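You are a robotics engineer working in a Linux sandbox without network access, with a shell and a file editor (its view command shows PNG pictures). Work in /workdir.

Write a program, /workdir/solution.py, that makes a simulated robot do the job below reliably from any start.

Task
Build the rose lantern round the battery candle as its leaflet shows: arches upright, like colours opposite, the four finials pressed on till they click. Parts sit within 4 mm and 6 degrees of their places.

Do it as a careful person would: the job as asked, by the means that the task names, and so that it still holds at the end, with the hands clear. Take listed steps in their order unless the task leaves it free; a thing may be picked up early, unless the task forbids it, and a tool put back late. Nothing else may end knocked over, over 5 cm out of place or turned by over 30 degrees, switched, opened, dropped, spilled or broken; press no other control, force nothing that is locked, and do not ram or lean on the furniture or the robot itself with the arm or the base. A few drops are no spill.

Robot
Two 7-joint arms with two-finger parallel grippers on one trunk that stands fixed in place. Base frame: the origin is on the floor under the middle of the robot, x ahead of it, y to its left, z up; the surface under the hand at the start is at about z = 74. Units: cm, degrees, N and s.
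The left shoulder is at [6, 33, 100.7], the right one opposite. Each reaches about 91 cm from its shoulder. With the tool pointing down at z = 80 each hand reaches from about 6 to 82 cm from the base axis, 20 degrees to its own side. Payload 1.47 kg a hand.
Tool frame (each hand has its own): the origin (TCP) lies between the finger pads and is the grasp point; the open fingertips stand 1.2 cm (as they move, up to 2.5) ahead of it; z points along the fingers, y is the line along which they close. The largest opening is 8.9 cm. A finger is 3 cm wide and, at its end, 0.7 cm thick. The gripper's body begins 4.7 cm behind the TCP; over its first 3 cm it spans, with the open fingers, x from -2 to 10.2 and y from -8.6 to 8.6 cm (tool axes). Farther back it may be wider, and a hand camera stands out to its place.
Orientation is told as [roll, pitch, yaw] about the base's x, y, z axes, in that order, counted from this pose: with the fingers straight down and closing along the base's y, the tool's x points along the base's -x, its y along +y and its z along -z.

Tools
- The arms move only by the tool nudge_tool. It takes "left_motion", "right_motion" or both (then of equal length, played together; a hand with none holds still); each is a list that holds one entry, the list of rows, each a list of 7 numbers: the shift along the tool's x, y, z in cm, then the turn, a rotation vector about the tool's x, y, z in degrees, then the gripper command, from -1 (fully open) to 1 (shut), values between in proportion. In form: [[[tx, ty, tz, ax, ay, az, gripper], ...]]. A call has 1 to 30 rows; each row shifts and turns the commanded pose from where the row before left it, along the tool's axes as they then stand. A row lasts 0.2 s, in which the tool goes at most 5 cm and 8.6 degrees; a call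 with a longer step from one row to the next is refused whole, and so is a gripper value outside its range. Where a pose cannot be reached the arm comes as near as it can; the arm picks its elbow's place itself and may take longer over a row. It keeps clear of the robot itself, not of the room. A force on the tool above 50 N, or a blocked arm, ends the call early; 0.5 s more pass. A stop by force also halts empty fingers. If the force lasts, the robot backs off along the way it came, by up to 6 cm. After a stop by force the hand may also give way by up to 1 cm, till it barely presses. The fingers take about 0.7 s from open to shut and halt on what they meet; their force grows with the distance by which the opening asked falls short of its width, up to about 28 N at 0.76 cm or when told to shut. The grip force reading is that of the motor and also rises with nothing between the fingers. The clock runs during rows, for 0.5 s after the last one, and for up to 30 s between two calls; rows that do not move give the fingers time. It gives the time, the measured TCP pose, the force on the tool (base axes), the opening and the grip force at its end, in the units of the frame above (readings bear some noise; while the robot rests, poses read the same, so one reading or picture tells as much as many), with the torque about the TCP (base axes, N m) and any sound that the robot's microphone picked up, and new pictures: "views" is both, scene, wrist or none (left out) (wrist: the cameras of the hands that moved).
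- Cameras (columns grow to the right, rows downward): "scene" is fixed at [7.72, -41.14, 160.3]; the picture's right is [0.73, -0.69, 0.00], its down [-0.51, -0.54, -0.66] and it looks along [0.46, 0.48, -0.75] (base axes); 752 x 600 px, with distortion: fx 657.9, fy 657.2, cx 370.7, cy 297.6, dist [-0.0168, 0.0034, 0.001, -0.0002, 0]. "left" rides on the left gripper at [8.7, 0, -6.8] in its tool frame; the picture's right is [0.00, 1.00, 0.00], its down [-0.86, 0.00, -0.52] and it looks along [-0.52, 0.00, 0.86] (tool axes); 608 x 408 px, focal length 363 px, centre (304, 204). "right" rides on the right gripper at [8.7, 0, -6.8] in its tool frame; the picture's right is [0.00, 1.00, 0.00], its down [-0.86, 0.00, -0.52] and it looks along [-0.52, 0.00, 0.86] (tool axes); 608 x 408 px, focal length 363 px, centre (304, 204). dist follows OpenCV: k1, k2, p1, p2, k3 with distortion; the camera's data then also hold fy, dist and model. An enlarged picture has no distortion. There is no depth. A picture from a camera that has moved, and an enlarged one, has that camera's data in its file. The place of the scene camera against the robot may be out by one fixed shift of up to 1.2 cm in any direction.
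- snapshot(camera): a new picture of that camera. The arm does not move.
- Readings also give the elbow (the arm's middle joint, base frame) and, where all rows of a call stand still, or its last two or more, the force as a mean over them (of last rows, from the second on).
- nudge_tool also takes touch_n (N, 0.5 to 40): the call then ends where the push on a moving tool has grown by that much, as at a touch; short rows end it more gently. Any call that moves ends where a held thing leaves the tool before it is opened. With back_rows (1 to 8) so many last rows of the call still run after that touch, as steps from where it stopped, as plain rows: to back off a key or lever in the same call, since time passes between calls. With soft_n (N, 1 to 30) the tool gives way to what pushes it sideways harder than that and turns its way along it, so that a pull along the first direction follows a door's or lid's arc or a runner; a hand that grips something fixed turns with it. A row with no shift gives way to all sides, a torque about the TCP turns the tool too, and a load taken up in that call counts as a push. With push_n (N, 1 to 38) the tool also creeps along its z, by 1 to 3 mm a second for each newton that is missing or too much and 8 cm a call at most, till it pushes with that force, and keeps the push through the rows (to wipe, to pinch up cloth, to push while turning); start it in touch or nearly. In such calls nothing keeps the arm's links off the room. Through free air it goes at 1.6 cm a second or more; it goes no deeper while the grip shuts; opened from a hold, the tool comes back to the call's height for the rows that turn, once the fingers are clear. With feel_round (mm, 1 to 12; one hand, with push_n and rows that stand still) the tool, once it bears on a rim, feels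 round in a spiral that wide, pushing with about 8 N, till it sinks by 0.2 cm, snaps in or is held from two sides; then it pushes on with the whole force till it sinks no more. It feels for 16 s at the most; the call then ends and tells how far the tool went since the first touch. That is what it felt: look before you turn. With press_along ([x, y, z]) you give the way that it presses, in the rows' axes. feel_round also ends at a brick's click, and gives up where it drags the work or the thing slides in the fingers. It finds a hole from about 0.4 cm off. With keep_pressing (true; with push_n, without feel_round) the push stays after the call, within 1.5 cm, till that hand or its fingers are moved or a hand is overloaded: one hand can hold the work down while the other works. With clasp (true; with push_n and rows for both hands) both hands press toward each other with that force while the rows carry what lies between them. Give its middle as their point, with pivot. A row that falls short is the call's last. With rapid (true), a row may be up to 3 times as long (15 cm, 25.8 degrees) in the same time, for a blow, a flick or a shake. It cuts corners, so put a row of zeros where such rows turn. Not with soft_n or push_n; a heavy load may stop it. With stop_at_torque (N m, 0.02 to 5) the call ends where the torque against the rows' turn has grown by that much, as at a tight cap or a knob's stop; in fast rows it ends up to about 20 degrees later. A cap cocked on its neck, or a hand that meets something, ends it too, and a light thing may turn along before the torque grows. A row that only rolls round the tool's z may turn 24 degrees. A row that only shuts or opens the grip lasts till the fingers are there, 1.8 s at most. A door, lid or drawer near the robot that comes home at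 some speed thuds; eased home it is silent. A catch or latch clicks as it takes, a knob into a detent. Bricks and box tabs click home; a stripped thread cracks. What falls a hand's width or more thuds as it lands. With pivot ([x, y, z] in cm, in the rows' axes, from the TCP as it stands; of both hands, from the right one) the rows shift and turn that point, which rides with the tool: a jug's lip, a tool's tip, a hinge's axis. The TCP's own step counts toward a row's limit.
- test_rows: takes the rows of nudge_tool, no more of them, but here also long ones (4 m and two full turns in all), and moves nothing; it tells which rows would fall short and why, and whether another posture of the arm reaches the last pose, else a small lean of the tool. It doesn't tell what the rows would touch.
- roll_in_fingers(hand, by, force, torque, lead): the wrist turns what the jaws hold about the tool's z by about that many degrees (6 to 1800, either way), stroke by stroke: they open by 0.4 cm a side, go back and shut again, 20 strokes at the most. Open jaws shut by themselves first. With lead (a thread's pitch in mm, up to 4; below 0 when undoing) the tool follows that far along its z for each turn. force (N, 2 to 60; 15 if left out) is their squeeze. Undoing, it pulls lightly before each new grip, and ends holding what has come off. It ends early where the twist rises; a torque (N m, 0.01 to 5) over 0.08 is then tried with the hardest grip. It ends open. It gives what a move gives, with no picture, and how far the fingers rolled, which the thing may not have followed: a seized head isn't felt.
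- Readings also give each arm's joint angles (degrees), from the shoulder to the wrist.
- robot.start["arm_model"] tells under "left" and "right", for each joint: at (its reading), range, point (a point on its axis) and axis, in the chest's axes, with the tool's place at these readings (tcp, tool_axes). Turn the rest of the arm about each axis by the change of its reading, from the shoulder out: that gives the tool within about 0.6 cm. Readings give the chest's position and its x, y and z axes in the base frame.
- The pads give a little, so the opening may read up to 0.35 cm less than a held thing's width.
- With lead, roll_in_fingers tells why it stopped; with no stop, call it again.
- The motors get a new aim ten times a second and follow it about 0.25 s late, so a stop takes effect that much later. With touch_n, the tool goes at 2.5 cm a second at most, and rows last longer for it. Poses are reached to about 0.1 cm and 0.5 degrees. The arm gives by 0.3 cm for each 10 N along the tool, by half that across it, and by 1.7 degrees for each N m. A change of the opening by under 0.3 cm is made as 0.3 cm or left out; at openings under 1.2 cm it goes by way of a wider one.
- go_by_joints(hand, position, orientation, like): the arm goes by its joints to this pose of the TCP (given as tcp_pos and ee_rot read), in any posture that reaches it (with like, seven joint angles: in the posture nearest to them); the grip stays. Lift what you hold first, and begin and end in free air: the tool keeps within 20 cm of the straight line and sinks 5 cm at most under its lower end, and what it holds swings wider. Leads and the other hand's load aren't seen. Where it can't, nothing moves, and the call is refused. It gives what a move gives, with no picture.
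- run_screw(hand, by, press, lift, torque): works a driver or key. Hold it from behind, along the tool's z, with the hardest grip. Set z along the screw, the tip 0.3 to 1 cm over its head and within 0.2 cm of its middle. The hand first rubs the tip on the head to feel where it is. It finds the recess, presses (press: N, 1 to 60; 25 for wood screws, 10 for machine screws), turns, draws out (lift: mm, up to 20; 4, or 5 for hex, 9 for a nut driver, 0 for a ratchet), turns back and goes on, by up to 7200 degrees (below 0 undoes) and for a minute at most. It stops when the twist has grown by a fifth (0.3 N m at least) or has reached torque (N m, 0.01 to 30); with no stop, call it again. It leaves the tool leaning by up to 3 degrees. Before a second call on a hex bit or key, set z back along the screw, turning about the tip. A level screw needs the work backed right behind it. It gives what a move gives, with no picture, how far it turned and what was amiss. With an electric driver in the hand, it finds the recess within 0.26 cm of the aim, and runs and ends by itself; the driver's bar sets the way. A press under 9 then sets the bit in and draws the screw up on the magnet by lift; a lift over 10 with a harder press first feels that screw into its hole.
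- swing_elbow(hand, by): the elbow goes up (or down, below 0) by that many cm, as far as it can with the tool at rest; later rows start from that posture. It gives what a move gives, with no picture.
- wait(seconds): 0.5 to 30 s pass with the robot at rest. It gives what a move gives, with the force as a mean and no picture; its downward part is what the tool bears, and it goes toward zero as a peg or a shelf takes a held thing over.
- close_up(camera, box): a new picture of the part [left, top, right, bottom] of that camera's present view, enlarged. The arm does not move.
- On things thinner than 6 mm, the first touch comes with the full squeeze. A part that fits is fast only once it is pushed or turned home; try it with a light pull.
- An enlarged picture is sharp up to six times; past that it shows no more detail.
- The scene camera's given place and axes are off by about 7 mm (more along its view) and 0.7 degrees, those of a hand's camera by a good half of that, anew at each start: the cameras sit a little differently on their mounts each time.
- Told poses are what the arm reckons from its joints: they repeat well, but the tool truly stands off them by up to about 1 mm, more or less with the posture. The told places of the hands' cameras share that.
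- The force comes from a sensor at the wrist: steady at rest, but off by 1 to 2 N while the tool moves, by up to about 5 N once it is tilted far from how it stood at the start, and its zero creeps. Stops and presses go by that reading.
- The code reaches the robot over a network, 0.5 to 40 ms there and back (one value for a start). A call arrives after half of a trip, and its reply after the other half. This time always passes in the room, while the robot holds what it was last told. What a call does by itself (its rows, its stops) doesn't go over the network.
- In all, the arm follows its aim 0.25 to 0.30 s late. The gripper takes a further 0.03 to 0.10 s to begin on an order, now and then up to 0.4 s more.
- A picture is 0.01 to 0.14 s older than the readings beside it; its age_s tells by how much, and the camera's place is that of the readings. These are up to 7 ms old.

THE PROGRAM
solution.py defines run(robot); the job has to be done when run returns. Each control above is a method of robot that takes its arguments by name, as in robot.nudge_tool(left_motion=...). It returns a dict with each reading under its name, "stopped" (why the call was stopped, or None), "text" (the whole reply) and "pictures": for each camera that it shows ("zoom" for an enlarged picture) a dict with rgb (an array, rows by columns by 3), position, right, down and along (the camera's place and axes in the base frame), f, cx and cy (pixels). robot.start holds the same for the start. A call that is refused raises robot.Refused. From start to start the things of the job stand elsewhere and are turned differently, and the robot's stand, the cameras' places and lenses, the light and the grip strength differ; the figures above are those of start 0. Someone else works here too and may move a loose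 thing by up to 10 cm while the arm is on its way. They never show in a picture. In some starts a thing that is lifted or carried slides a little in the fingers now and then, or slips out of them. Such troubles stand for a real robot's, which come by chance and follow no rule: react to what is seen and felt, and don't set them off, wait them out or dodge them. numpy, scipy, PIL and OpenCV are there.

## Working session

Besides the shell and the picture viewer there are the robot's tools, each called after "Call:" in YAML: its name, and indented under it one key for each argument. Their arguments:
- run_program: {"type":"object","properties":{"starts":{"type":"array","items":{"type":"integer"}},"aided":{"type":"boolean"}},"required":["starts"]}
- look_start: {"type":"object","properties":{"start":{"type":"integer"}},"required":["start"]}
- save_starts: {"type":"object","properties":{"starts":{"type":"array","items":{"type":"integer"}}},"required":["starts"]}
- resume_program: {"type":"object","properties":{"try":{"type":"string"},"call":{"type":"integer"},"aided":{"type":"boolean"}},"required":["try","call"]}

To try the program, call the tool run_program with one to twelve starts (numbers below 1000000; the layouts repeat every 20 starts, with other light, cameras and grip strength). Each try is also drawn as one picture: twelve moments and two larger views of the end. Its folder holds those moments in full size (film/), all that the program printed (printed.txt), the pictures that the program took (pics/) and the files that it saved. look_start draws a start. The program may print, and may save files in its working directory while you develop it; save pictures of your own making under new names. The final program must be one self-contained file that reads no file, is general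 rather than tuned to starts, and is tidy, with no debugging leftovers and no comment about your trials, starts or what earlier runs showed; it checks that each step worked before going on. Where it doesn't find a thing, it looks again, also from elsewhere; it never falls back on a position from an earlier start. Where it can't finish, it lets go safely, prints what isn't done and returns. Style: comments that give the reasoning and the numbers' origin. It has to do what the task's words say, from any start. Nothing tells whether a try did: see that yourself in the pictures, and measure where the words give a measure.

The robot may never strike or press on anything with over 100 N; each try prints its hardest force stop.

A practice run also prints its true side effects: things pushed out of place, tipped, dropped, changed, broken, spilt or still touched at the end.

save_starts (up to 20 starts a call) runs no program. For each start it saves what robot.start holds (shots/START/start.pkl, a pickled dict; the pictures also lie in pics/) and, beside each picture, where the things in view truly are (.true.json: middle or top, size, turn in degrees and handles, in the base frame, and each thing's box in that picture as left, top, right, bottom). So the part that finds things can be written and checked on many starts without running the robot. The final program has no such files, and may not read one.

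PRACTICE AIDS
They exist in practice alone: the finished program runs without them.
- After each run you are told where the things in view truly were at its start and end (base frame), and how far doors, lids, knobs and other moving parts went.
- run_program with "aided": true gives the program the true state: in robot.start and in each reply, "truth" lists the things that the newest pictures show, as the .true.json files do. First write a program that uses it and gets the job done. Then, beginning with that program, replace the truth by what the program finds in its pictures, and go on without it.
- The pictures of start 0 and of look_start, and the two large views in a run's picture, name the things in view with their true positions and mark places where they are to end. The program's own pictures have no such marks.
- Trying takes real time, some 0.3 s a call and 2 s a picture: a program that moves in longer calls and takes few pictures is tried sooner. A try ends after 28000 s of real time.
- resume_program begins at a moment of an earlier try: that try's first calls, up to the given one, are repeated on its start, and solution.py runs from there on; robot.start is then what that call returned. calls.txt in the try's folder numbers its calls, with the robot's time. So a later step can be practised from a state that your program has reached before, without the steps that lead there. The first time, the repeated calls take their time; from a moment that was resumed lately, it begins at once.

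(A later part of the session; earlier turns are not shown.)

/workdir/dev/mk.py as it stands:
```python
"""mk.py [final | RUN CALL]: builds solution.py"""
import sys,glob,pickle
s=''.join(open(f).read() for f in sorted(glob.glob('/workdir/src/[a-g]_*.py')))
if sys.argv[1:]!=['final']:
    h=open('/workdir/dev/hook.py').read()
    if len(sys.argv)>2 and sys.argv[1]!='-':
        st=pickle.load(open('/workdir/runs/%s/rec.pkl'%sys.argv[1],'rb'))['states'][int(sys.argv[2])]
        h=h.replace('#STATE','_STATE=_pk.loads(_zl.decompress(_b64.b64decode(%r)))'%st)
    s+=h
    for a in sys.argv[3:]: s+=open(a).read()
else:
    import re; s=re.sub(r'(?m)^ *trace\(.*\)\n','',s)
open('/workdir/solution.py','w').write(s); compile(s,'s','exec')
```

View /workdir/tmp/a.png

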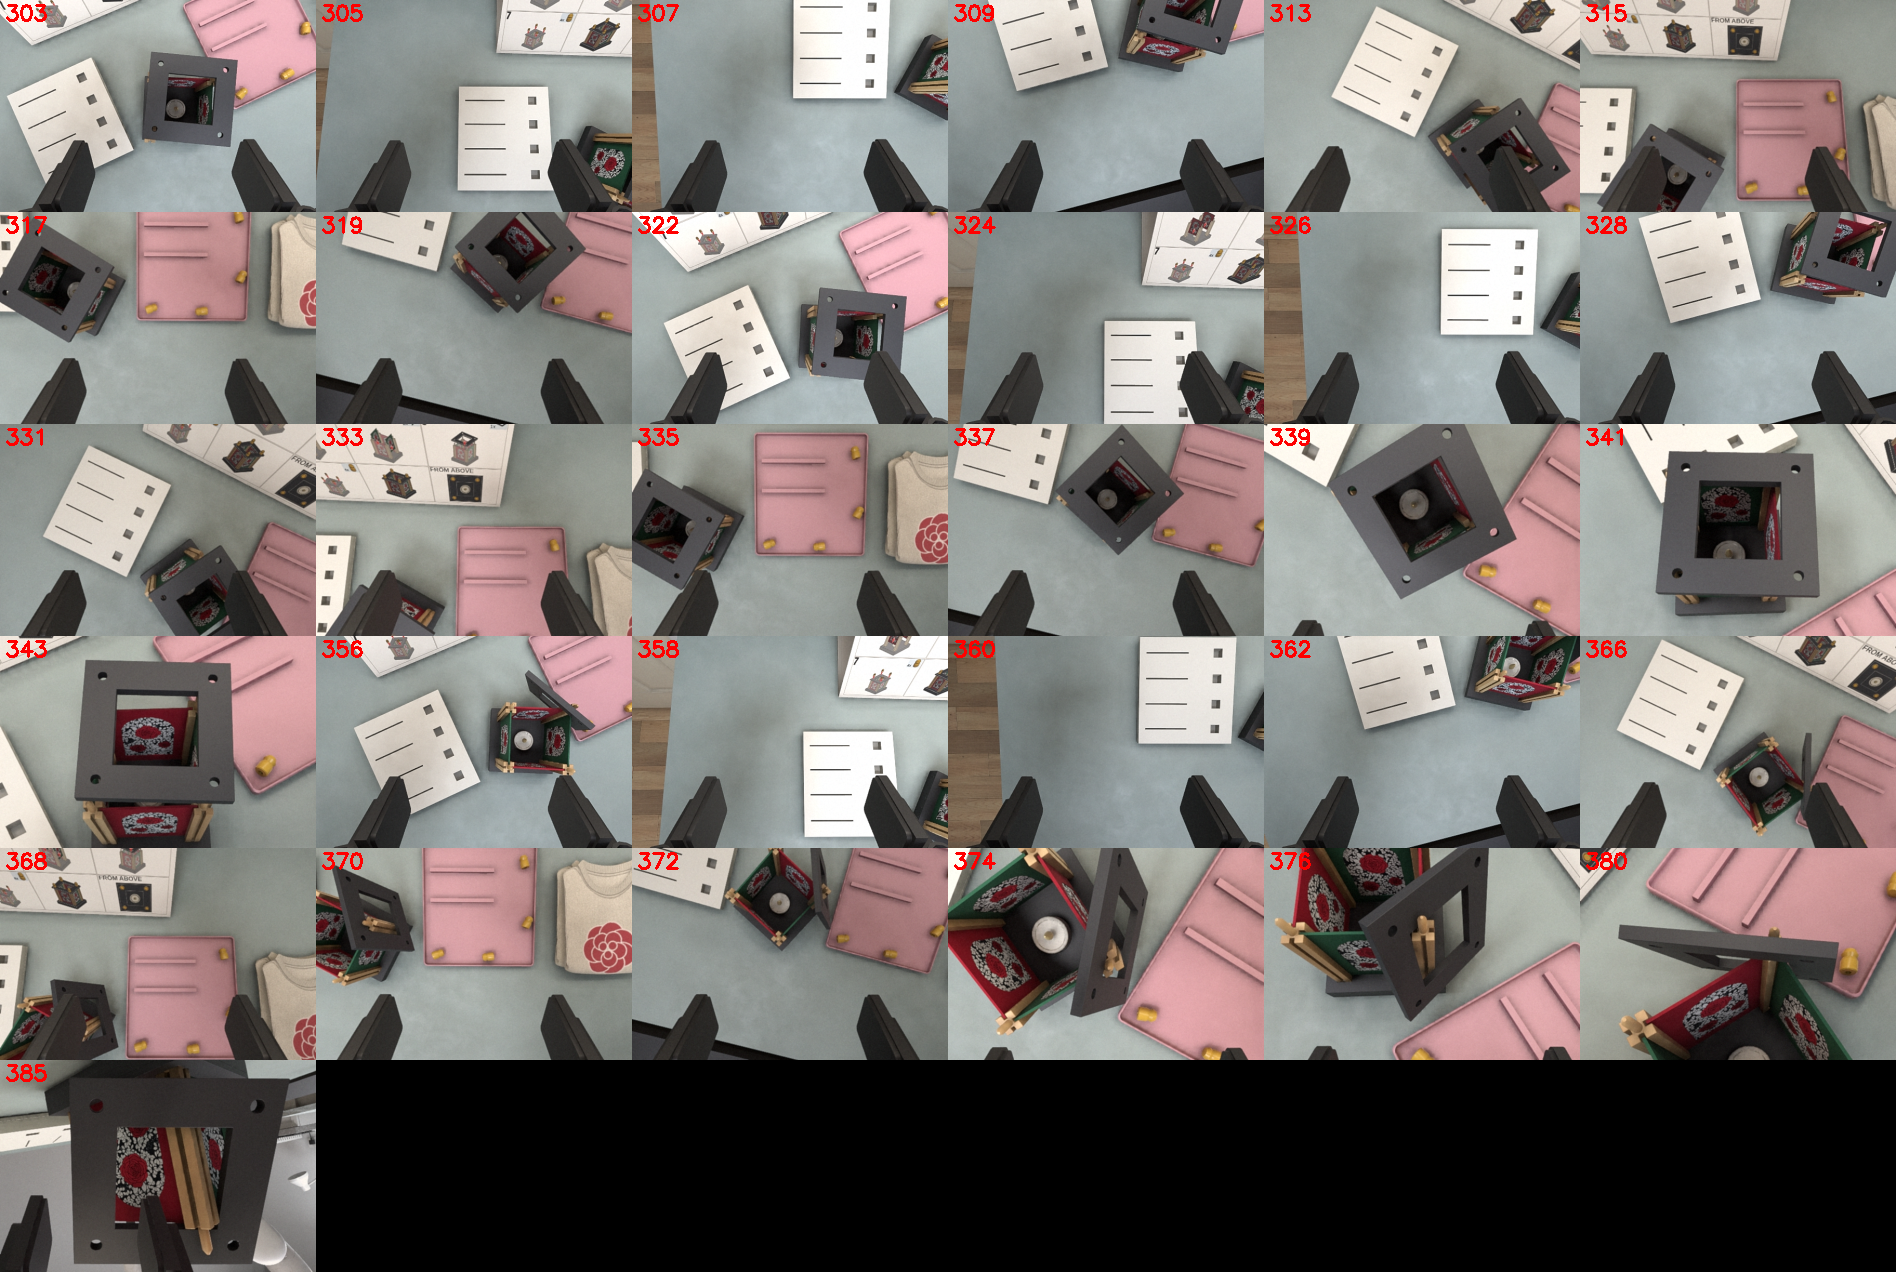

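```bash
cd /workdir; python dev/mk.py final; cp solution.py final_v49.py; rm -rf src_v49; cp -r src src_v49; awk 'length>120' solution.py | head; diff final_v48.py solution.py
```

```text
215a216,225
>     def unwinding(self, start, end):
>         """Two postures that lead out of a twisted shoulder, which would sag on the joints' even way to the end.
> 
>         With the upper arm upright, the first and third joints turn against each other while the hand keeps its place.
>         """
>         bearing = self.sense * heading(self.forward(start[None])[0][0] - self.shoulder)
>         a, b = np.degrees([start, end])
>         return np.radians([[bearing - twist, 0, twist, 95, 0, 85, roll]
>                            for twist, roll in (((bearing + a[2] - a[0]) / 2, (a[6] + b[6]) / 2), (0, b[6]))])
> 
415a426,429
>         if abs(q[0, 2]) > np.radians(45):    # planned postures have under half of that twist
>             last_resort = self.arm.unwinding(q[0], q[1])
>             poses += [Pose(*pose) for pose in zip(*self.arm.forward(last_resort)[:2])]
>             q, strain = np.vstack([q, last_resort]), np.r_[strain, 15, 15]
```

Call:
run_program:
  starts: [329,1030,1037,403,404,405,406,407,408,411,412,413]

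```text
start 329: the program ran to its end; ended at 1102 s after 566 calls; force stops 0; side effects: none; picture: runs/053_start329/film.png
truly, at the start (base frame, cm): lantern plinth middle [70.1, -14.0, 75.2], turned 78.0 degrees; grooved post middle [60.0, 2.0, 81.3], turned -90.0 degrees; red window panel middle [60.2, 12.0, 79.5], turned -90.0 degrees; grooved post middle [65.0, 2.0, 81.3], turned -90.0 degrees; green window panel middle [65.2, 12.0, 79.5], turned -90.0 degrees; grooved post middle [70.0, 2.0, 81.3], turned -90.0 degrees; red window panel middle [70.2, 12.0, 79.5], turned -90.0 degrees; grooved post middle [75.0, 2.0, 81.3], turned -90.0 degrees; green window panel middle [75.2, 12.0, 79.5], turned -90.0 degrees; lantern crown middle [72.0, -31.8, 75.6], turned -90.0 degrees; battery candle middle [78.3, -44.6, 76.3], turned -146.0 degrees; finial middle [63.4, -26.1, 75.2], turned -125.0 degrees; finial middle [73.0, -42.8, 75.2], turned 15.0 degrees; finial middle [65.6, -45.0, 75.2], turned 46.0 degrees; finial middle [64.5, -41.6, 75.2], turned 26.0 degrees; lantern parts tray middle [68.0, -35.3, 74.6], turned -90.0 degrees
truly, at the end (base frame, cm): lantern plinth middle [70.1, -14.0, 75.2], turned 78.0 degrees; grooved post middle [73.6, -19.3, 81.5], turned -102.0 degrees; red window panel middle [65.7, -13.0, 81.3], turned -101.0 degrees; grooved post middle [64.8, -17.5, 81.5], turned -101.0 degrees; green window panel middle [69.2, -18.3, 81.3], turned 168.0 degrees; grooved post middle [75.4, -10.5, 81.5], turned -102.0 degrees; red window panel middle [74.5, -14.8, 81.3], turned -101.0 degrees; grooved post middle [66.6, -8.6, 81.5], turned -102.0 degrees; green window panel middle [71.0, -9.6, 81.3], turned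 -12.0 degrees; lantern crown middle [70.1, -14.0, 86.8], turned -101.0 degrees; battery candle middle [70.1, -13.9, 77.8], turned -158.0 degrees; finial middle [66.5, -8.6, 88.5], turned 2.0 degrees; finial middle [75.4, -10.5, 88.5], turned -87.0 degrees; finial middle [73.6, -19.3, 88.5], turned -86.0 degrees; finial middle [64.8, -17.5, 88.5], turned -55.0 degrees
Looking again: the finial isn't where it was seen.
Done: the lantern is built.

start 1030: the program ran to its end; ended at 1193 s after 608 calls; force stops 0; side effects: none; picture: runs/053_start1030/film.png
truly, at the start (base frame, cm): lantern plinth middle [62.8, -2.1, 75.2], turned 67.0 degrees; grooved post middle [59.5, 13.0, 81.3], turned -95.0 degrees; red window panel middle [60.6, 23.0, 79.5], turned -95.0 degrees; grooved post middle [64.5, 12.6, 81.3], turned -95.0 degrees; green window panel middle [65.6, 22.5, 79.5], turned -95.0 degrees; grooved post middle [69.5, 12.2, 81.3], turned -95.0 degrees; red window panel middle [70.6, 22.1, 79.5], turned -95.0 degrees; grooved post middle [74.5, 11.7, 81.3], turned -95.0 degrees; green window panel middle [75.5, 21.7, 79.5], turned -95.0 degrees; lantern crown middle [72.0, -21.8, 75.6], turned -90.0 degrees; battery candle middle [74.7, -34.2, 76.3], turned 101.0 degrees; finial middle [47.9, -13.1, 74.8], turned 130.0 degrees; finial middle [57.7, -23.0, 75.2], turned -133.0 degrees; finial middle [64.3, -35.4, 75.2], turned 23.0 degrees; finial middle [59.9, -26.9, 75.2], turned 42.0 degrees; lantern parts tray middle [68.0, -25.3, 74.6], turned -90.0 degrees
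truly, at the end (base frame, cm): lantern plinth middle [62.8, -2.1, 75.2], turned 67.0 degrees; grooved post middle [68.7, 0.2, 81.5], turned -114.0 degrees; red window panel middle [61.1, -6.2, 81.3], turned -23.0 degrees; grooved post middle [60.5, 3.8, 81.5], turned -114.0 degrees; green window panel middle [67.0, -3.9, 81.3], turned -113.0 degrees; grooved post middle [56.9, -4.5, 81.5], turned -113.0 degrees; red window panel middle [64.7, 2.0, 81.3], turned -23.0 degrees; grooved post middle [65.2, -8.0, 81.5], turned -113.0 degrees; green window panel middle [58.7, -0.3, 81.3], turned -113.0 degrees; lantern crown middle [62.9, -2.1, 86.8], turned -24.0 degrees; battery candle middle [62.9, -2.1, 77.8], turned -133.0 degrees; finial middle [56.9, -4.5, 88.5], turned 37.0 degrees; finial middle [65.2, -8.0, 88.5], turned 16.0 degrees; finial middle [68.7, 0.2, 88.5], turned -56.0 degrees; finial middle [60.5, 3.8, 88.5], turned -70.0 degrees; folded cream t-shirt middle [65.5, -50.4, 77.1], turned -89.0 degrees
Looking again: the red panel slipped out of the fingers.
Looking again: the crown slipped out of the fingers.
Done: the lantern is built.

start 1037: the program ran to its end; ended at 1120 s after 568 calls; force stops 0; side effects: none; picture: runs/053_start1037/film.png
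truly, at the start (base frame, cm): lantern plinth middle [61.4, 2.2, 75.2], turned -77.0 degrees; grooved post middle [55.0, 17.0, 81.3], turned -90.0 degrees; red window panel middle [55.2, 27.0, 79.5], turned -90.0 degrees; grooved post middle [60.0, 17.0, 81.3], turned -90.0 degrees; green window panel middle [60.2, 27.0, 79.5], turned -90.0 degrees; grooved post middle [65.0, 17.0, 81.3], turned -90.0 degrees; red window panel middle [65.2, 27.0, 79.5], turned -90.0 degrees; grooved post middle [70.0, 17.0, 81.3], turned -90.0 degrees; green window panel middle [70.2, 27.0, 79.5], turned -90.0 degrees; lantern crown middle [67.0, -16.8, 75.6], turned -90.0 degrees; battery candle middle [56.8, -27.0, 76.3], turned -95.0 degrees; finial middle [42.5, -14.4, 74.8], turned -149.0 degrees; finial middle [52.8, -21.9, 75.2], turned 48.0 degrees; finial middle [74.0, -28.9, 75.2], turned 46.0 degrees; finial middle [55.0, -17.5, 75.2], turned 63.0 degrees; lantern parts tray middle [63.0, -20.3, 74.6], turned -90.0 degrees
truly, at the end (base frame, cm): lantern plinth middle [61.4, 2.2, 75.2], turned -77.0 degrees; grooved post middle [55.9, 5.5, 81.5], turned -77.0 degrees; red window panel middle [62.5, -2.2, 81.3], turned 13.0 degrees; grooved post middle [66.8, -1.1, 81.5], turned -77.0 degrees; green window panel middle [57.0, 1.1, 81.3], turned -76.0 degrees; grooved post middle [64.7, 7.6, 81.5], turned -77.0 degrees; red window panel middle [60.4, 6.6, 81.3], turned 13.0 degrees; grooved post middle [58.0, -3.2, 81.5], turned -167.0 degrees; green window panel middle [65.7, 3.2, 81.3], turned -77.0 degrees; lantern crown middle [61.4, 2.2, 86.8], turned -77.0 degrees; battery candle middle [61.4, 2.2, 77.8], turned -53.0 degrees; finial middle [64.7, 7.6, 88.5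], turned -68.0 degrees; finial middle [66.8, -1.2, 88.5], turned -33.0 degrees; folded cream t-shirt middle [60.5, -45.4, 77.1], turned -89.0 degrees
Done: the lantern is built.

start 403: the program ran to its end; ended at 1002 s after 516 calls; force stops 0; side effects: none; picture: runs/053_start403/film.png
truly, at the start (base frame, cm): lantern plinth middle [57.5, -3.4, 75.2], turned -107.0 degrees; grooved post middle [55.2, 12.4, 81.3], turned -94.0 degrees; red window panel middle [56.1, 22.4, 79.5], turned -94.0 degrees; grooved post middle [60.1, 12.1, 81.3], turned -94.0 degrees; green window panel middle [61.1, 22.0, 79.5], turned -94.0 degrees; grooved post middle [65.1, 11.7, 81.3], turned -94.0 degrees; red window panel middle [66.1, 21.6, 79.5], turned -94.0 degrees; grooved post middle [70.1, 11.3, 81.3], turned -94.0 degrees; green window panel middle [71.1, 21.2, 79.5], turned -94.0 degrees; lantern crown middle [67.0, -21.8, 75.6], turned -90.0 degrees; battery candle middle [61.0, -33.9, 76.3], turned -152.0 degrees; finial middle [43.1, -15.6, 74.8], turned 100.0 degrees; finial middle [55.0, -33.9, 75.2], turned 156.0 degrees; finial middle [70.6, -33.9, 75.2], turned -169.0 degrees; finial middle [52.5, -20.6, 75.2], turned -52.0 degrees; lantern parts tray middle [63.0, -25.3, 74.6], turned -90.0 degrees
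truly, at the end (base frame, cm): lantern plinth middle [57.5, -3.3, 75.2], turned -107.0 degrees; grooved post middle [51.8, -6.3, 81.5], turned -107.0 degrees; red window panel middle [61.8, -4.7, 81.3], turned -107.0 degrees; grooved post middle [60.4, -9.0, 81.5], turned -107.0 degrees; green window panel middle [58.8, 1.0, 81.3], turned -17.0 degrees; grooved post middle [63.1, -0.4, 81.5], turned -107.0 degrees; red window panel middle [53.2, -2.0, 81.3], turned -107.0 degrees; grooved post middle [54.5, 2.3, 81.5], turned -107.0 degrees; green window panel middle [56.2, -7.6, 81.3], turned -17.0 degrees; lantern crown middle [57.4, -3.4, 86.8], turned -107.0 degrees; battery candle middle [57.6, -3.3, 77.8], turned -19.0 degrees; finial middle [54.5, 2.3, 88.5], turned 71.0 degrees; finial middle [60.4, -9.0, 88.5], turned -93.0 degrees; finial middle [51.8, -6.3, 88.5], turned -32.0 degrees; finial middle [63.1, -0.4, 88.5], turned 13.0 degrees; folded cream t-shirt middle [60.5, -50.4, 77.1], turned -89.0 degrees
Done: the lantern is built.

start 404: the program ran to its end; ended at 959 s after 506 calls; force stops 0; side effects: none; picture: runs/053_start404/film.png
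truly, at the start (base frame, cm): lantern plinth middle [66.9, 2.3, 75.2], turned -157.0 degrees; grooved post middle [55.0, 17.0, 81.3], turned -90.0 degrees; red window panel middle [55.2, 27.0, 79.5], turned -90.0 degrees; grooved post middle [60.0, 17.0, 81.3], turned -90.0 degrees; green window panel middle [60.2, 27.0, 79.5], turned -90.0 degrees; grooved post middle [65.0, 17.0, 81.3], turned -90.0 degrees; red window panel middle [65.2, 27.0, 79.5], turned -90.0 degrees; grooved post middle [70.0, 17.0, 81.3], turned -90.0 degrees; green window panel middle [70.2, 27.0, 79.5], turned -90.0 degrees; lantern crown middle [67.0, -16.8, 75.6], turned -90.0 degrees; battery candle middle [67.0, -27.5, 76.3], turned -90.0 degrees; finial middle [39.7, -8.9, 74.8], turned 85.0 degrees; finial middle [57.6, -22.7, 75.2], turned -13.0 degrees; finial middle [52.3, -25.2, 75.2], turned 0.0 degrees; finial middle [56.4, -13.5, 75.2], turned -54.0 degrees; lantern parts tray middle [63.0, -20.3, 74.6], turned -90.0 degrees
truly, at the end (base frame, cm): lantern plinth middle [66.9, 2.3, 75.2], turned -157.0 degrees; grooved post middle [64.5, -3.6, 81.5], turned -157.0 degrees; red window panel middle [65.2, 6.4, 81.3], turned 23.0 degrees; grooved post middle [72.8, -0.1, 81.5], turned -157.0 degrees; green window panel middle [62.7, 0.6, 81.3], turned -67.0 degrees; grooved post middle [69.3, 8.2, 81.5], turned -157.0 degrees; red window panel middle [68.7, -1.8, 81.3], turned 23.0 degrees; grooved post middle [61.0, 4.7, 81.5], turned -157.0 degrees; green window panel middle [71.0, 4.0, 81.3], turned -67.0 degrees; lantern crown middle [66.9, 2.3, 86.8], turned -67.0 degrees; battery candle middle [67.0, 2.3, 77.8], turned -157.0 degrees; finial middle [72.8, -0.1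, 88.5], turned -98.0 degrees; finial middle [69.3, 8.2, 88.5], turned -112.0 degrees; finial middle [64.5, -3.6, 88.5], turned -59.0 degrees; finial middle [61.0, 4.7, 88.5], turned -82.0 degrees; folded cream t-shirt middle [60.5, -45.5, 77.1], turned -89.0 degrees
Done: the lantern is built.

start 405: the program ran to its end; ended at 1019 s after 521 calls; force stops 0; side effects: none; picture: runs/053_start405/film.png
truly, at the start (base frame, cm): lantern plinth middle [51.1, -2.8, 75.2], turned 4.0 degrees; grooved post middle [50.0, 12.0, 81.3], turned -90.0 degrees; red window panel middle [50.2, 22.0, 79.5], turned -90.0 degrees; grooved post middle [55.0, 12.0, 81.3], turned -90.0 degrees; green window panel middle [55.2, 22.0, 79.5], turned -90.0 degrees; grooved post middle [60.0, 12.0, 81.3], turned -90.0 degrees; red window panel middle [60.2, 22.0, 79.5], turned -90.0 degrees; grooved post middle [65.0, 12.0, 81.3], turned -90.0 degrees; green window panel middle [65.2, 22.0, 79.5], turned -90.0 degrees; lantern crown middle [62.0, -21.8, 75.6], turned -90.0 degrees; battery candle middle [56.5, -32.1, 76.3], turned -1.0 degrees; finial middle [38.7, -23.6, 74.8], turned -147.0 degrees; finial middle [50.5, -22.8, 75.6], turned -90.0 degrees; finial middle [69.0, -31.6, 75.2], turned 46.0 degrees; finial middle [47.5, -19.1, 75.2], turned 5.0 degrees; lantern parts tray middle [58.0, -25.3, 74.6], turned -90.0 degrees
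truly, at the end (base frame, cm): lantern plinth middle [51.2, -2.7, 75.2], turned 3.0 degrees; grooved post middle [46.9, -7.5, 81.5], turned -177.0 degrees; red window panel middle [55.6, -2.5, 81.3], turned -86.0 degrees; grooved post middle [55.4, 2.0, 81.5], turned -87.0 degrees; green window panel middle [51.5, -7.2, 81.3], turned 3.0 degrees; grooved post middle [46.4, 1.5, 81.5], turned -87.0 degrees; red window panel middle [46.7, -3.1, 81.3], turned -87.0 degrees; grooved post middle [55.9, -6.9, 81.5], turned -177.0 degrees; green window panel middle [50.9, 1.8, 81.3], turned 3.0 degrees; lantern crown middle [51.2, -2.7, 86.8], turned -87.0 degrees; battery candle middle [51.2, -2.6, 77.8], turned -28.0 degrees; finial middle [55.4, 2.0, 88.5], turned 109.0 degrees; finial middle [55.9, -6.9, 88.5], turned -56.0 degrees; finial middle [46.4, 1.5, 88.5], turned -136.0 degrees; finial middle [46.9, -7.5, 88.5], turned 11.0 degrees; folded cream t-shirt middle [55.5, -50.4, 77.1], turned -89.0 degrees
Done: the lantern is built.

start 406: the program ran to its end; ended at 1070 s after 547 calls; force stops 0; side effects: none; picture: runs/053_start406/film.png
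truly, at the start (base frame, cm): lantern plinth middle [64.5, 6.6, 75.2], turned 108.0 degrees; grooved post middle [50.0, 22.0, 81.3], turned -90.0 degrees; red window panel middle [50.2, 32.0, 79.5], turned -90.0 degrees; grooved post middle [55.0, 22.0, 81.3], turned -90.0 degrees; green window panel middle [55.2, 32.0, 79.5], turned -90.0 degrees; grooved post middle [60.0, 22.0, 81.3], turned -90.0 degrees; red window panel middle [60.2, 32.0, 79.5], turned -90.0 degrees; grooved post middle [65.0, 22.0, 81.3], turned -90.0 degrees; green window panel middle [65.2, 32.0, 79.5], turned -90.0 degrees; lantern crown middle [62.0, -11.8, 75.6], turned -90.0 degrees; battery candle middle [63.4, -24.2, 76.3], turned 159.0 degrees; finial middle [39.6, -8.8, 74.8], turned 4.0 degrees; finial middle [55.8, -24.8, 75.2], turned 84.0 degrees; finial middle [47.4, -8.7, 75.2], turned -28.0 degrees; finial middle [49.1, -21.4, 75.2], turned -1.0 degrees; lantern parts tray middle [58.0, -15.3, 74.6], turned -90.0 degrees
truly, at the end (base frame, cm): lantern plinth middle [64.5, 6.6, 75.2], turned 108.0 degrees; grooved post middle [70.2, 3.8, 81.5], turned -72.0 degrees; red window panel middle [66.0, 2.4, 81.3], turned 18.0 degrees; grooved post middle [58.8, 9.4, 81.5], turned -72.0 degrees; green window panel middle [68.9, 8.0, 81.3], turned -72.0 degrees; grooved post middle [61.7, 0.9, 81.5], turned -162.0 degrees; red window panel middle [63.2, 10.9, 81.3], turned 18.0 degrees; grooved post middle [67.4, 12.3, 81.5], turned -72.0 degrees; green window panel middle [60.3, 5.1, 81.3], turned -72.0 degrees; lantern crown middle [64.6, 6.6, 86.8], turned -72.0 degrees; battery candle middle [64.6, 6.7, 77.8], turned 117.0 degrees; finial middle [67.4, 12.3, 88.5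], turned 77.0 degrees; finial middle [58.9, 9.4, 88.5], turned 160.0 degrees; finial middle [70.2, 3.8, 88.5], turned 79.0 degrees; finial middle [61.7, 0.9, 88.5], turned -58.0 degrees; folded cream t-shirt middle [55.5, -40.5, 77.1], turned -89.0 degrees
Done: the lantern is built.

start 407: the program ran to its end; ended at 1033 s after 544 calls; force stops 0; side effects: none; picture: runs/053_start407/film.png
truly, at the start (base frame, cm): lantern plinth middle [56.0, 1.6, 75.2], turned -35.0 degrees; grooved post middle [50.3, 17.9, 81.3], turned -95.0 degrees; red window panel middle [51.4, 27.9, 79.5], turned -95.0 degrees; grooved post middle [55.3, 17.5, 81.3], turned -95.0 degrees; green window panel middle [56.4, 27.4, 79.5], turned -95.0 degrees; grooved post middle [60.3, 17.0, 81.3], turned -95.0 degrees; red window panel middle [61.4, 27.0, 79.5], turned -95.0 degrees; grooved post middle [65.2, 16.6, 81.3], turned -95.0 degrees; green window panel middle [66.3, 26.5, 79.5], turned -95.0 degrees; lantern crown middle [62.0, -16.8, 75.6], turned -90.0 degrees; battery candle middle [51.6, -27.4, 76.3], turned -14.0 degrees; finial middle [39.6, -22.1, 74.8], turned -139.0 degrees; finial middle [50.8, -22.1, 75.2], turned -75.0 degrees; finial middle [56.6, -25.9, 75.2], turned 13.0 degrees; finial middle [68.7, -27.0, 75.2], turned 139.0 degrees; lantern parts tray middle [58.0, -20.3, 74.6], turned -90.0 degrees
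truly, at the end (base frame, cm): lantern plinth middle [56.0, 1.6, 75.2], turned -35.0 degrees; grooved post middle [49.8, 0.6, 81.5], turned -125.0 degrees; red window panel middle [52.4, 4.3, 81.3], turned 54.0 degrees; grooved post middle [62.3, 2.7, 81.5], turned -125.0 degrees; green window panel middle [58.7, 5.2, 81.3], turned -36.0 degrees; grooved post middle [55.0, 7.9, 81.5], turned -125.0 degrees; red window panel middle [59.7, -1.0, 81.3], turned 55.0 degrees; grooved post middle [57.1, -4.7, 81.5], turned -125.0 degrees; green window panel middle [53.5, -2.0, 81.3], turned -36.0 degrees; lantern crown middle [56.1, 1.6, 86.8], turned -35.0 degrees; battery candle middle [56.1, 1.6, 77.8], turned -50.0 degrees; finial middle [49.8, 0.6, 88.5], turned 99.0 degrees; finial middle [62.3, 2.7, 88.5], turned 100.0 degrees; finial middle [57.1, -4.7, 88.5], turned 71.0 degrees; finial middle [55.0, 7.9, 88.5], turned 100.0 degrees; folded cream t-shirt middle [55.5, -45.4, 77.1], turned -89.0 degrees
Done: the lantern is built.

start 408: the program ran to its end; ended at 1004 s after 515 calls; force stops 0; side effects: none; picture: runs/053_start408/film.png
truly, at the start (base frame, cm): lantern plinth middle [60.7, 3.1, 75.2], turned 3.0 degrees; grooved post middle [55.0, 17.0, 81.3], turned -90.0 degrees; red window panel middle [55.2, 27.0, 79.5], turned -90.0 degrees; grooved post middle [60.0, 17.0, 81.3], turned -90.0 degrees; green window panel middle [60.2, 27.0, 79.5], turned -90.0 degrees; grooved post middle [65.0, 17.0, 81.3], turned -90.0 degrees; red window panel middle [65.2, 27.0, 79.5], turned -90.0 degrees; grooved post middle [70.0, 17.0, 81.3], turned -90.0 degrees; green window panel middle [70.2, 27.0, 79.5], turned -90.0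 degrees; lantern crown middle [66.2, -15.6, 75.6], turned -91.0 degrees; battery candle middle [61.7, -25.8, 76.3], turned 26.0 degrees; finial middle [38.5, -13.9, 74.8], turned 177.0 degrees; finial middle [52.1, -24.3, 75.2], turned 94.0 degrees; finial middle [71.7, -24.2, 75.2], turned 133.0 degrees; finial middle [68.5, -27.2, 75.2], turned 120.0 degrees; lantern parts tray middle [62.1, -19.0, 74.6], turned -91.0 degrees
truly, at the end (base frame, cm): lantern plinth middle [60.6, 3.1, 75.2], turned 3.0 degrees; grooved post middle [65.4, -1.1, 81.5], turned -87.0 degrees; red window panel middle [60.9, -1.3, 81.3], turned 3.0 degrees; grooved post middle [56.4, -1.6, 81.5], turned -88.0 degrees; grooved post middle [64.9, 7.9, 81.5], turned -87.0 degrees; red window panel middle [60.4, 7.7, 81.3], turned 3.0 degrees; grooved post middle [55.9, 7.4, 81.5], turned -87.0 degrees; green window panel middle [56.2, 2.9, 81.3], turned -87.0 degrees; lantern crown middle [60.7, 3.1, 86.8], turned -87.0 degrees; battery candle middle [60.7, 3.2, 77.8], turned -1.0 degrees; finial middle [55.9, 7.4, 88.5], turned -42.0 degrees; finial middle [64.9, 7.9, 88.5], turned 47.0 degrees; finial middle [56.4, -1.6, 88.5], turned -43.0 degrees; finial middle [65.4, -1.1, 88.5], turned 47.0 degrees; folded cream t-shirt middle [60.5, -45.4, 77.1], turned -89.0 degrees; folded cream t-shirt middle [61.5, -45.0, 75.0], turned -91.0 degrees
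Done: the lantern is built.

start 411: the program ran to its end; ended at 1051 s after 537 calls; force stops 0; side effects: none; picture: runs/053_start411/film.png
truly, at the start (base frame, cm): lantern plinth middle [55.8, 4.7, 75.2], turned -176.0 degrees; grooved post middle [54.1, 23.2, 81.3], turned -101.0 degrees; red window panel middle [56.3, 32.9, 79.5], turned -101.0 degrees; grooved post middle [59.0, 22.2, 81.3], turned -101.0 degrees; green window panel middle [61.1, 31.9, 79.5], turned -101.0 degrees; grooved post middle [63.9, 21.2, 81.3], turned -101.0 degrees; red window panel middle [66.1, 31.0, 79.5], turned -101.0 degrees; grooved post middle [68.8, 20.2, 81.3], turned -101.0 degrees; green window panel middle [70.9, 30.0, 79.5], turned -101.0 degrees; lantern crown middle [67.0, -11.8, 75.6], turned -90.0 degrees; battery candle middle [55.6, -18.2, 76.3], turned -89.0 degrees; finial middle [41.8, -14.6, 74.8], turned 151.0 degrees; finial middle [53.0, -12.8, 75.2], turned 101.0 degrees; finial middle [73.0, -21.4, 75.2], turned 140.0 degrees; finial middle [57.9, -12.7, 75.2], turned 94.0 degrees; panel rack middle [62.6, 27.6, 75.0], turned -101.0 degrees
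truly, at the end (base frame, cm): lantern plinth middle [55.8, 4.6, 75.2], turned -175.0 degrees; grooved post middle [51.0, 8.8, 81.5], turned -85.0 degrees; red window panel middle [56.2, 0.2, 81.3], turned -175.0 degrees; grooved post middle [60.6, 0.5, 81.5], turned -85.0 degrees; green window panel middle [51.4, 4.2, 81.3], turned 95.0 degrees; grooved post middle [51.7, -0.2, 81.5], turned -85.0 degrees; red window panel middle [55.5, 9.1, 81.3], turned -175.0 degrees; grooved post middle [59.9, 9.5, 81.5], turned -85.0 degrees; green window panel middle [60.2, 5.0, 81.3], turned 95.0 degrees; lantern crown middle [55.9, 4.6, 86.8], turned -86.0 degrees; battery candle middle [55.8, 4.7, 77.8], turned -114.0 degrees; finial middle [51.0, 8.8, 88.5], turned -24.0 degrees; finial middle [59.9, 9.5, 88.5], turned 110.0 degrees; finial middle [51.7, -0.2, 88.5], turned 110.0 degrees; finial middle [60.6, 0.5, 88.5], turned 80.0 degrees; folded cream t-shirt middle [60.5, -40.5, 77.1], turned -89.0 degrees
Done: the lantern is built.

start 412: the program ran to its end; ended at 1052 s after 539 calls; force stops 0; side effects: none; picture: runs/053_start412/film.png
truly, at the start (base frame, cm): lantern plinth middle [62.1, 1.6, 75.2], turned 102.0 degrees; grooved post middle [55.0, 17.0, 81.3], turned -90.0 degrees; red window panel middle [55.2, 27.0, 79.5], turned -90.0 degrees; grooved post middle [60.0, 17.0, 81.3], turned -90.0 degrees; green window panel middle [60.2, 27.0, 79.5], turned -90.0 degrees; grooved post middle [65.0, 17.0, 81.3], turned -90.0 degrees; red window panel middle [65.2, 27.0, 79.5], turned -90.0 degrees; grooved post middle [70.0, 17.0, 81.3], turned -90.0 degrees; green window panel middle [70.2, 27.0, 79.5], turned -90.0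 degrees; lantern crown middle [67.0, -16.8, 75.6], turned -90.0 degrees; battery candle middle [71.3, -28.7, 76.3], turned 59.0 degrees; finial middle [52.7, -10.8, 75.2], turned -64.0 degrees; finial middle [60.3, -25.5, 75.2], turned 166.0 degrees; finial middle [56.5, -16.1, 75.2], turned -23.0 degrees; finial middle [83.1, -22.1, 74.8], turned 78.0 degrees; panel rack middle [62.5, 23.0, 75.0], turned -90.0 degrees
truly, at the end (base frame, cm): lantern plinth middle [62.1, 1.6, 75.2], turned 102.0 degrees; grooved post middle [56.8, 5.0, 81.5], turned -77.0 degrees; red window panel middle [63.1, -2.8, 81.3], turned 12.0 degrees; grooved post middle [58.7, -3.8, 81.5], turned -168.0 degrees; green window panel middle [66.6, 2.5, 81.3], turned -78.0 degrees; grooved post middle [65.6, 6.9, 81.5], turned -77.0 degrees; red window panel middle [61.2, 6.0, 81.3], turned 13.0 degrees; grooved post middle [67.5, -1.9, 81.5], turned -78.0 degrees; green window panel middle [57.8, 0.7, 81.3], turned -78.0 degrees; lantern crown middle [62.2, 1.6, 86.8], turned -77.0 degrees; battery candle middle [62.2, 1.6, 77.8], turned 161.0 degrees; finial middle [65.6, 6.9, 88.5], turned -1.0 degrees; finial middle [58.7, -3.8, 88.5], turned 25.0 degrees; finial middle [56.8, 5.0, 88.5], turned -1.0 degrees; finial middle [67.4, -1.8, 88.5], turned -124.0 degrees; folded cream t-shirt middle [60.5, -45.4, 77.1], turned -89.0 degrees
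Done: the lantern is built.

start 413: the program ran to its end; ended at 1133 s after 583 calls; force stops 0; side effects: none; picture: runs/053_start413/film.png
truly, at the start (base frame, cm): lantern plinth middle [55.0, -2.0, 75.2], turned -175.0 degrees; grooved post middle [50.0, 12.0, 81.3], turned -90.0 degrees; red window panel middle [50.2, 22.0, 79.5], turned -90.0 degrees; grooved post middle [55.0, 12.0, 81.3], turned -90.0 degrees; green window panel middle [55.2, 22.0, 79.5], turned -90.0 degrees; grooved post middle [60.0, 12.0, 81.3], turned -90.0 degrees; red window panel middle [60.2, 22.0, 79.5], turned -90.0 degrees; grooved post middle [65.0, 12.0, 81.3], turned -90.0 degrees; green window panel middle [65.2, 22.0, 79.5], turned -90.0 degrees; lantern crown middle [62.0, -21.8, 75.6], turned -90.0 degrees; battery candle middle [65.7, -34.2, 76.3], turned -167.0 degrees; finial middle [52.9, -16.4, 75.2], turned 68.0 degrees; finial middle [57.5, -29.9, 75.2], turned 62.0 degrees; finial middle [49.3, -34.0, 75.2], turned 98.0 degrees; finial middle [47.4, -30.0, 75.2], turned -49.0 degrees; panel rack middle [57.5, 18.0, 75.0], turned -90.0 degrees
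truly, at the end (base frame, cm): lantern plinth middle [54.9, -2.0, 75.2], turned -174.0 degrees; grooved post middle [59.9, -6.1, 81.5], turned -84.0 degrees; red window panel middle [55.4, -6.5, 81.3], turned 6.0 degrees; grooved post middle [50.0, 2.0, 81.5], turned -84.0 degrees; green window panel middle [59.5, -1.6, 81.3], turned -84.0 degrees; grooved post middle [59.0, 2.9, 81.5], turned -84.0 degrees; red window panel middle [54.6, 2.4, 81.3], turned 6.0 degrees; grooved post middle [50.9, -7.0, 81.5], turned -174.0 degrees; green window panel middle [50.5, -2.5, 81.3], turned -84.0 degrees; lantern crown middle [54.9, -2.0, 86.8], turned -85.0 degrees; battery candle middle [55.0, -2.0, 77.8], turned -43.0 degrees; finial middle [50.0, 2.0, 88.5], turned 50.0 degrees; finial middle [59.9, -6.1, 88.5], turned 51.0 degrees; finial middle [59.0, 2.9, 88.5], turned 81.0 degrees; finial middle [50.9, -6.9, 88.5], turned 20.0 degrees; folded cream t-shirt middle [55.5, -50.4, 77.1], turned -89.0 degrees
Trying another way: the fingers met something on their way to the finial.
Done: the lantern is built.
```

```bash
cd /workdir && cmp solution.py final_v49.py && wc solution.py && ls runs | tail -15 && cat dev/last.py && cat dev/fp.py
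```

```text
  2179  15476 120302 solution.py
048_start321
048_start322
048_start329
053_start1030
053_start1037
053_start329
053_start403
053_start404
053_start405
053_start406
053_start407
053_start408
053_start411
053_start412
053_start413
"""last.py RUN...: the program's last picture and the film's last moment -> tmp/a.png"""
import sys,glob,cv2,numpy as np
rows=[]
for r in sys.argv[1:]:
    d=sorted(glob.glob('/workdir/runs/%s*'%r))[0]
    f=sorted(glob.glob(d+'/pics/*.png'),key=lambda f:int(f.split('/')[-1].split('_')[0]))
    a=cv2.resize(cv2.imread(f[-1]),(608,408)); film=cv2.imread(d+'/film.png')[600:,:640]
    cv2.putText(a,r,(5,20),0,.7,(0,0,255),2)
    rows.append(np.hstack([a,cv2.resize(film,(653,408))]))
cv2.imwrite('/workdir/tmp/a.png',np.vstack(rows))
"""fp.py RUN from to [cols] [width]: pictures of a final-build run by call number -> tmp/a.png"""
import sys,glob,cv2,numpy as np
d=sorted(glob.glob('/workdir/runs/%s*'%sys.argv[1]))[0]
calls=[l.split() for l in open(d+'/calls.txt') if l[0].isdigit()]
ns=[(int(c[0]),c[3]) for c in calls if c[3] in('snapshot','close_up')]
f=sorted((f for f in glob.glob(d+'/pics/*.png') if '/000_' not in f),key=lambda f:int(f.split('/')[-1].split('_')[0]))
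F=dict(zip([n for n,_ in ns][::-1],f[::-1]))
if len(sys.argv)<3: print(len(ns),len(f),[n for n,k in ns if k=='snapshot']); sys.exit()
sel=[int(a) for a in sys.argv[2].split(',')] if ',' in sys.argv[2] else [n for n in sorted(F) if int(sys.argv[2])<=n<=int(sys.argv[3])]
cols=int(sys.argv[4]) if len(sys.argv)>4 else 4; w=int(sys.argv[5]) if len(sys.argv)>5 else 456
ims=[]
for n in sel:
    n=min(F,key=lambda k:abs(k-n)); im=cv2.resize(cv2.imread(F[n]),(w,w*408//608),interpolation=cv2.INTER_AREA); cv2.putText(im,str(n),(5,20),0,.7,(0,0,255),2); ims.append(im)
ims+=[ims[0]*0]*(-len(ims)%cols)
cv2.imwrite('/workdir/tmp/a.png',np.vstack([np.hstack(ims[i:i+cols]) for i in range(0,len(ims),cols)]))
```

```bash
cd /workdir && python dev/last.py 053_start1037 053_start408; ls runs/053_start1037 runs/053_start1037/film; cat runs/053_start1037/printed.txt | tail -20; cat runs/053_start408/printed.txt | tail -20
```

```text
runs/053_start1037:
calls.txt
film
film.png
pics
printed.txt
solution.py

runs/053_start1037/film:
00_0s.png
01_44s.png
02_95s.png
03_127s.png
04_191s.png
05_271s.png
06_383s.png
07_530s.png
08_728s.png
09_855s.png
10_999s.png
11_1120s.png
Done: the lantern is built.
Done: the lantern is built.
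```

View /workdir/tmp/a.png

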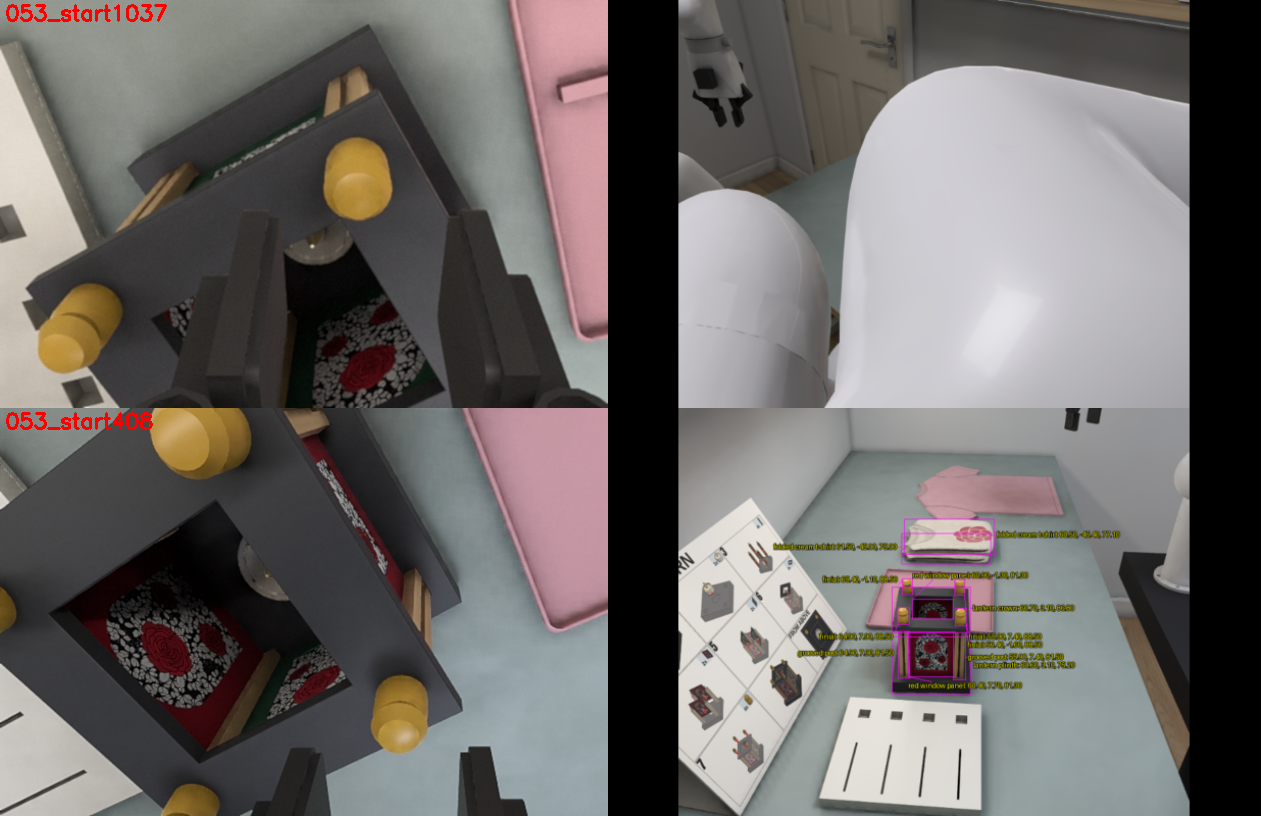

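```bash
cd /workdir && python dev/fp.py 053_start1037; python dev/fp.py 053_start408; tail -40 runs/053_start1037/calls.txt
```

```text
111 111 [9, 11, 13, 16, 18, 20, 62, 64, 124, 126, 164, 167, 200, 224, 247, 250]
102 102 [8, 10, 12, 15, 17, 19, 63, 98, 100, 115, 117, 156, 181, 184, 205, 229, 301, 500, 502]
519 1040.6 s nudge_tool
520 1044.4 s go_by_joints
521 1045.9 s nudge_tool
522 1048.1 s nudge_tool
523 1051.4 s nudge_tool
524 1052.3 s nudge_tool
525 1053.7 s nudge_tool
526 1056.3 s nudge_tool
527 1059.1 s go_by_joints
528 1063.0 s go_by_joints
529 1064.6 s go_by_joints
530 1064.6 s close_up
531 1068.6 s go_by_joints
532 1071.7 s go_by_joints
533 1075.9 s go_by_joints
534 1076.9 s nudge_tool
535 1076.9 s close_up
536 1079.8 s nudge_tool
537 1081.0 s nudge_tool
538 1082.8 s nudge_tool
539 1086.6 s nudge_tool
540 1089.5 s go_by_joints
541 1091.1 s nudge_tool
542 1091.1 s close_up
543 1093.0 s nudge_tool
544 1093.1 s close_up
545 1096.0 s nudge_tool
546 1099.5 s nudge_tool
547 1102.8 s nudge_tool
548 1104.2 s nudge_tool
549 1105.5 s nudge_tool
550 1106.9 s nudge_tool
551 1108.2 s nudge_tool
552 1109.6 s nudge_tool
553 1110.6 s nudge_tool
554 1112.0 s nudge_tool
555 1112.0 s close_up
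556 1116.1 s nudge_tool
557 1117.9 s nudge_tool
558 1120.1 s go_by_joints
```

```bash
cd /workdir && python dev/fp.py 053_start1037 470 558 4 400 && cp tmp/a.png tmp/b.png && python dev/fp.py 053_start408 235 310 4 400
```

```text
(no output)
```

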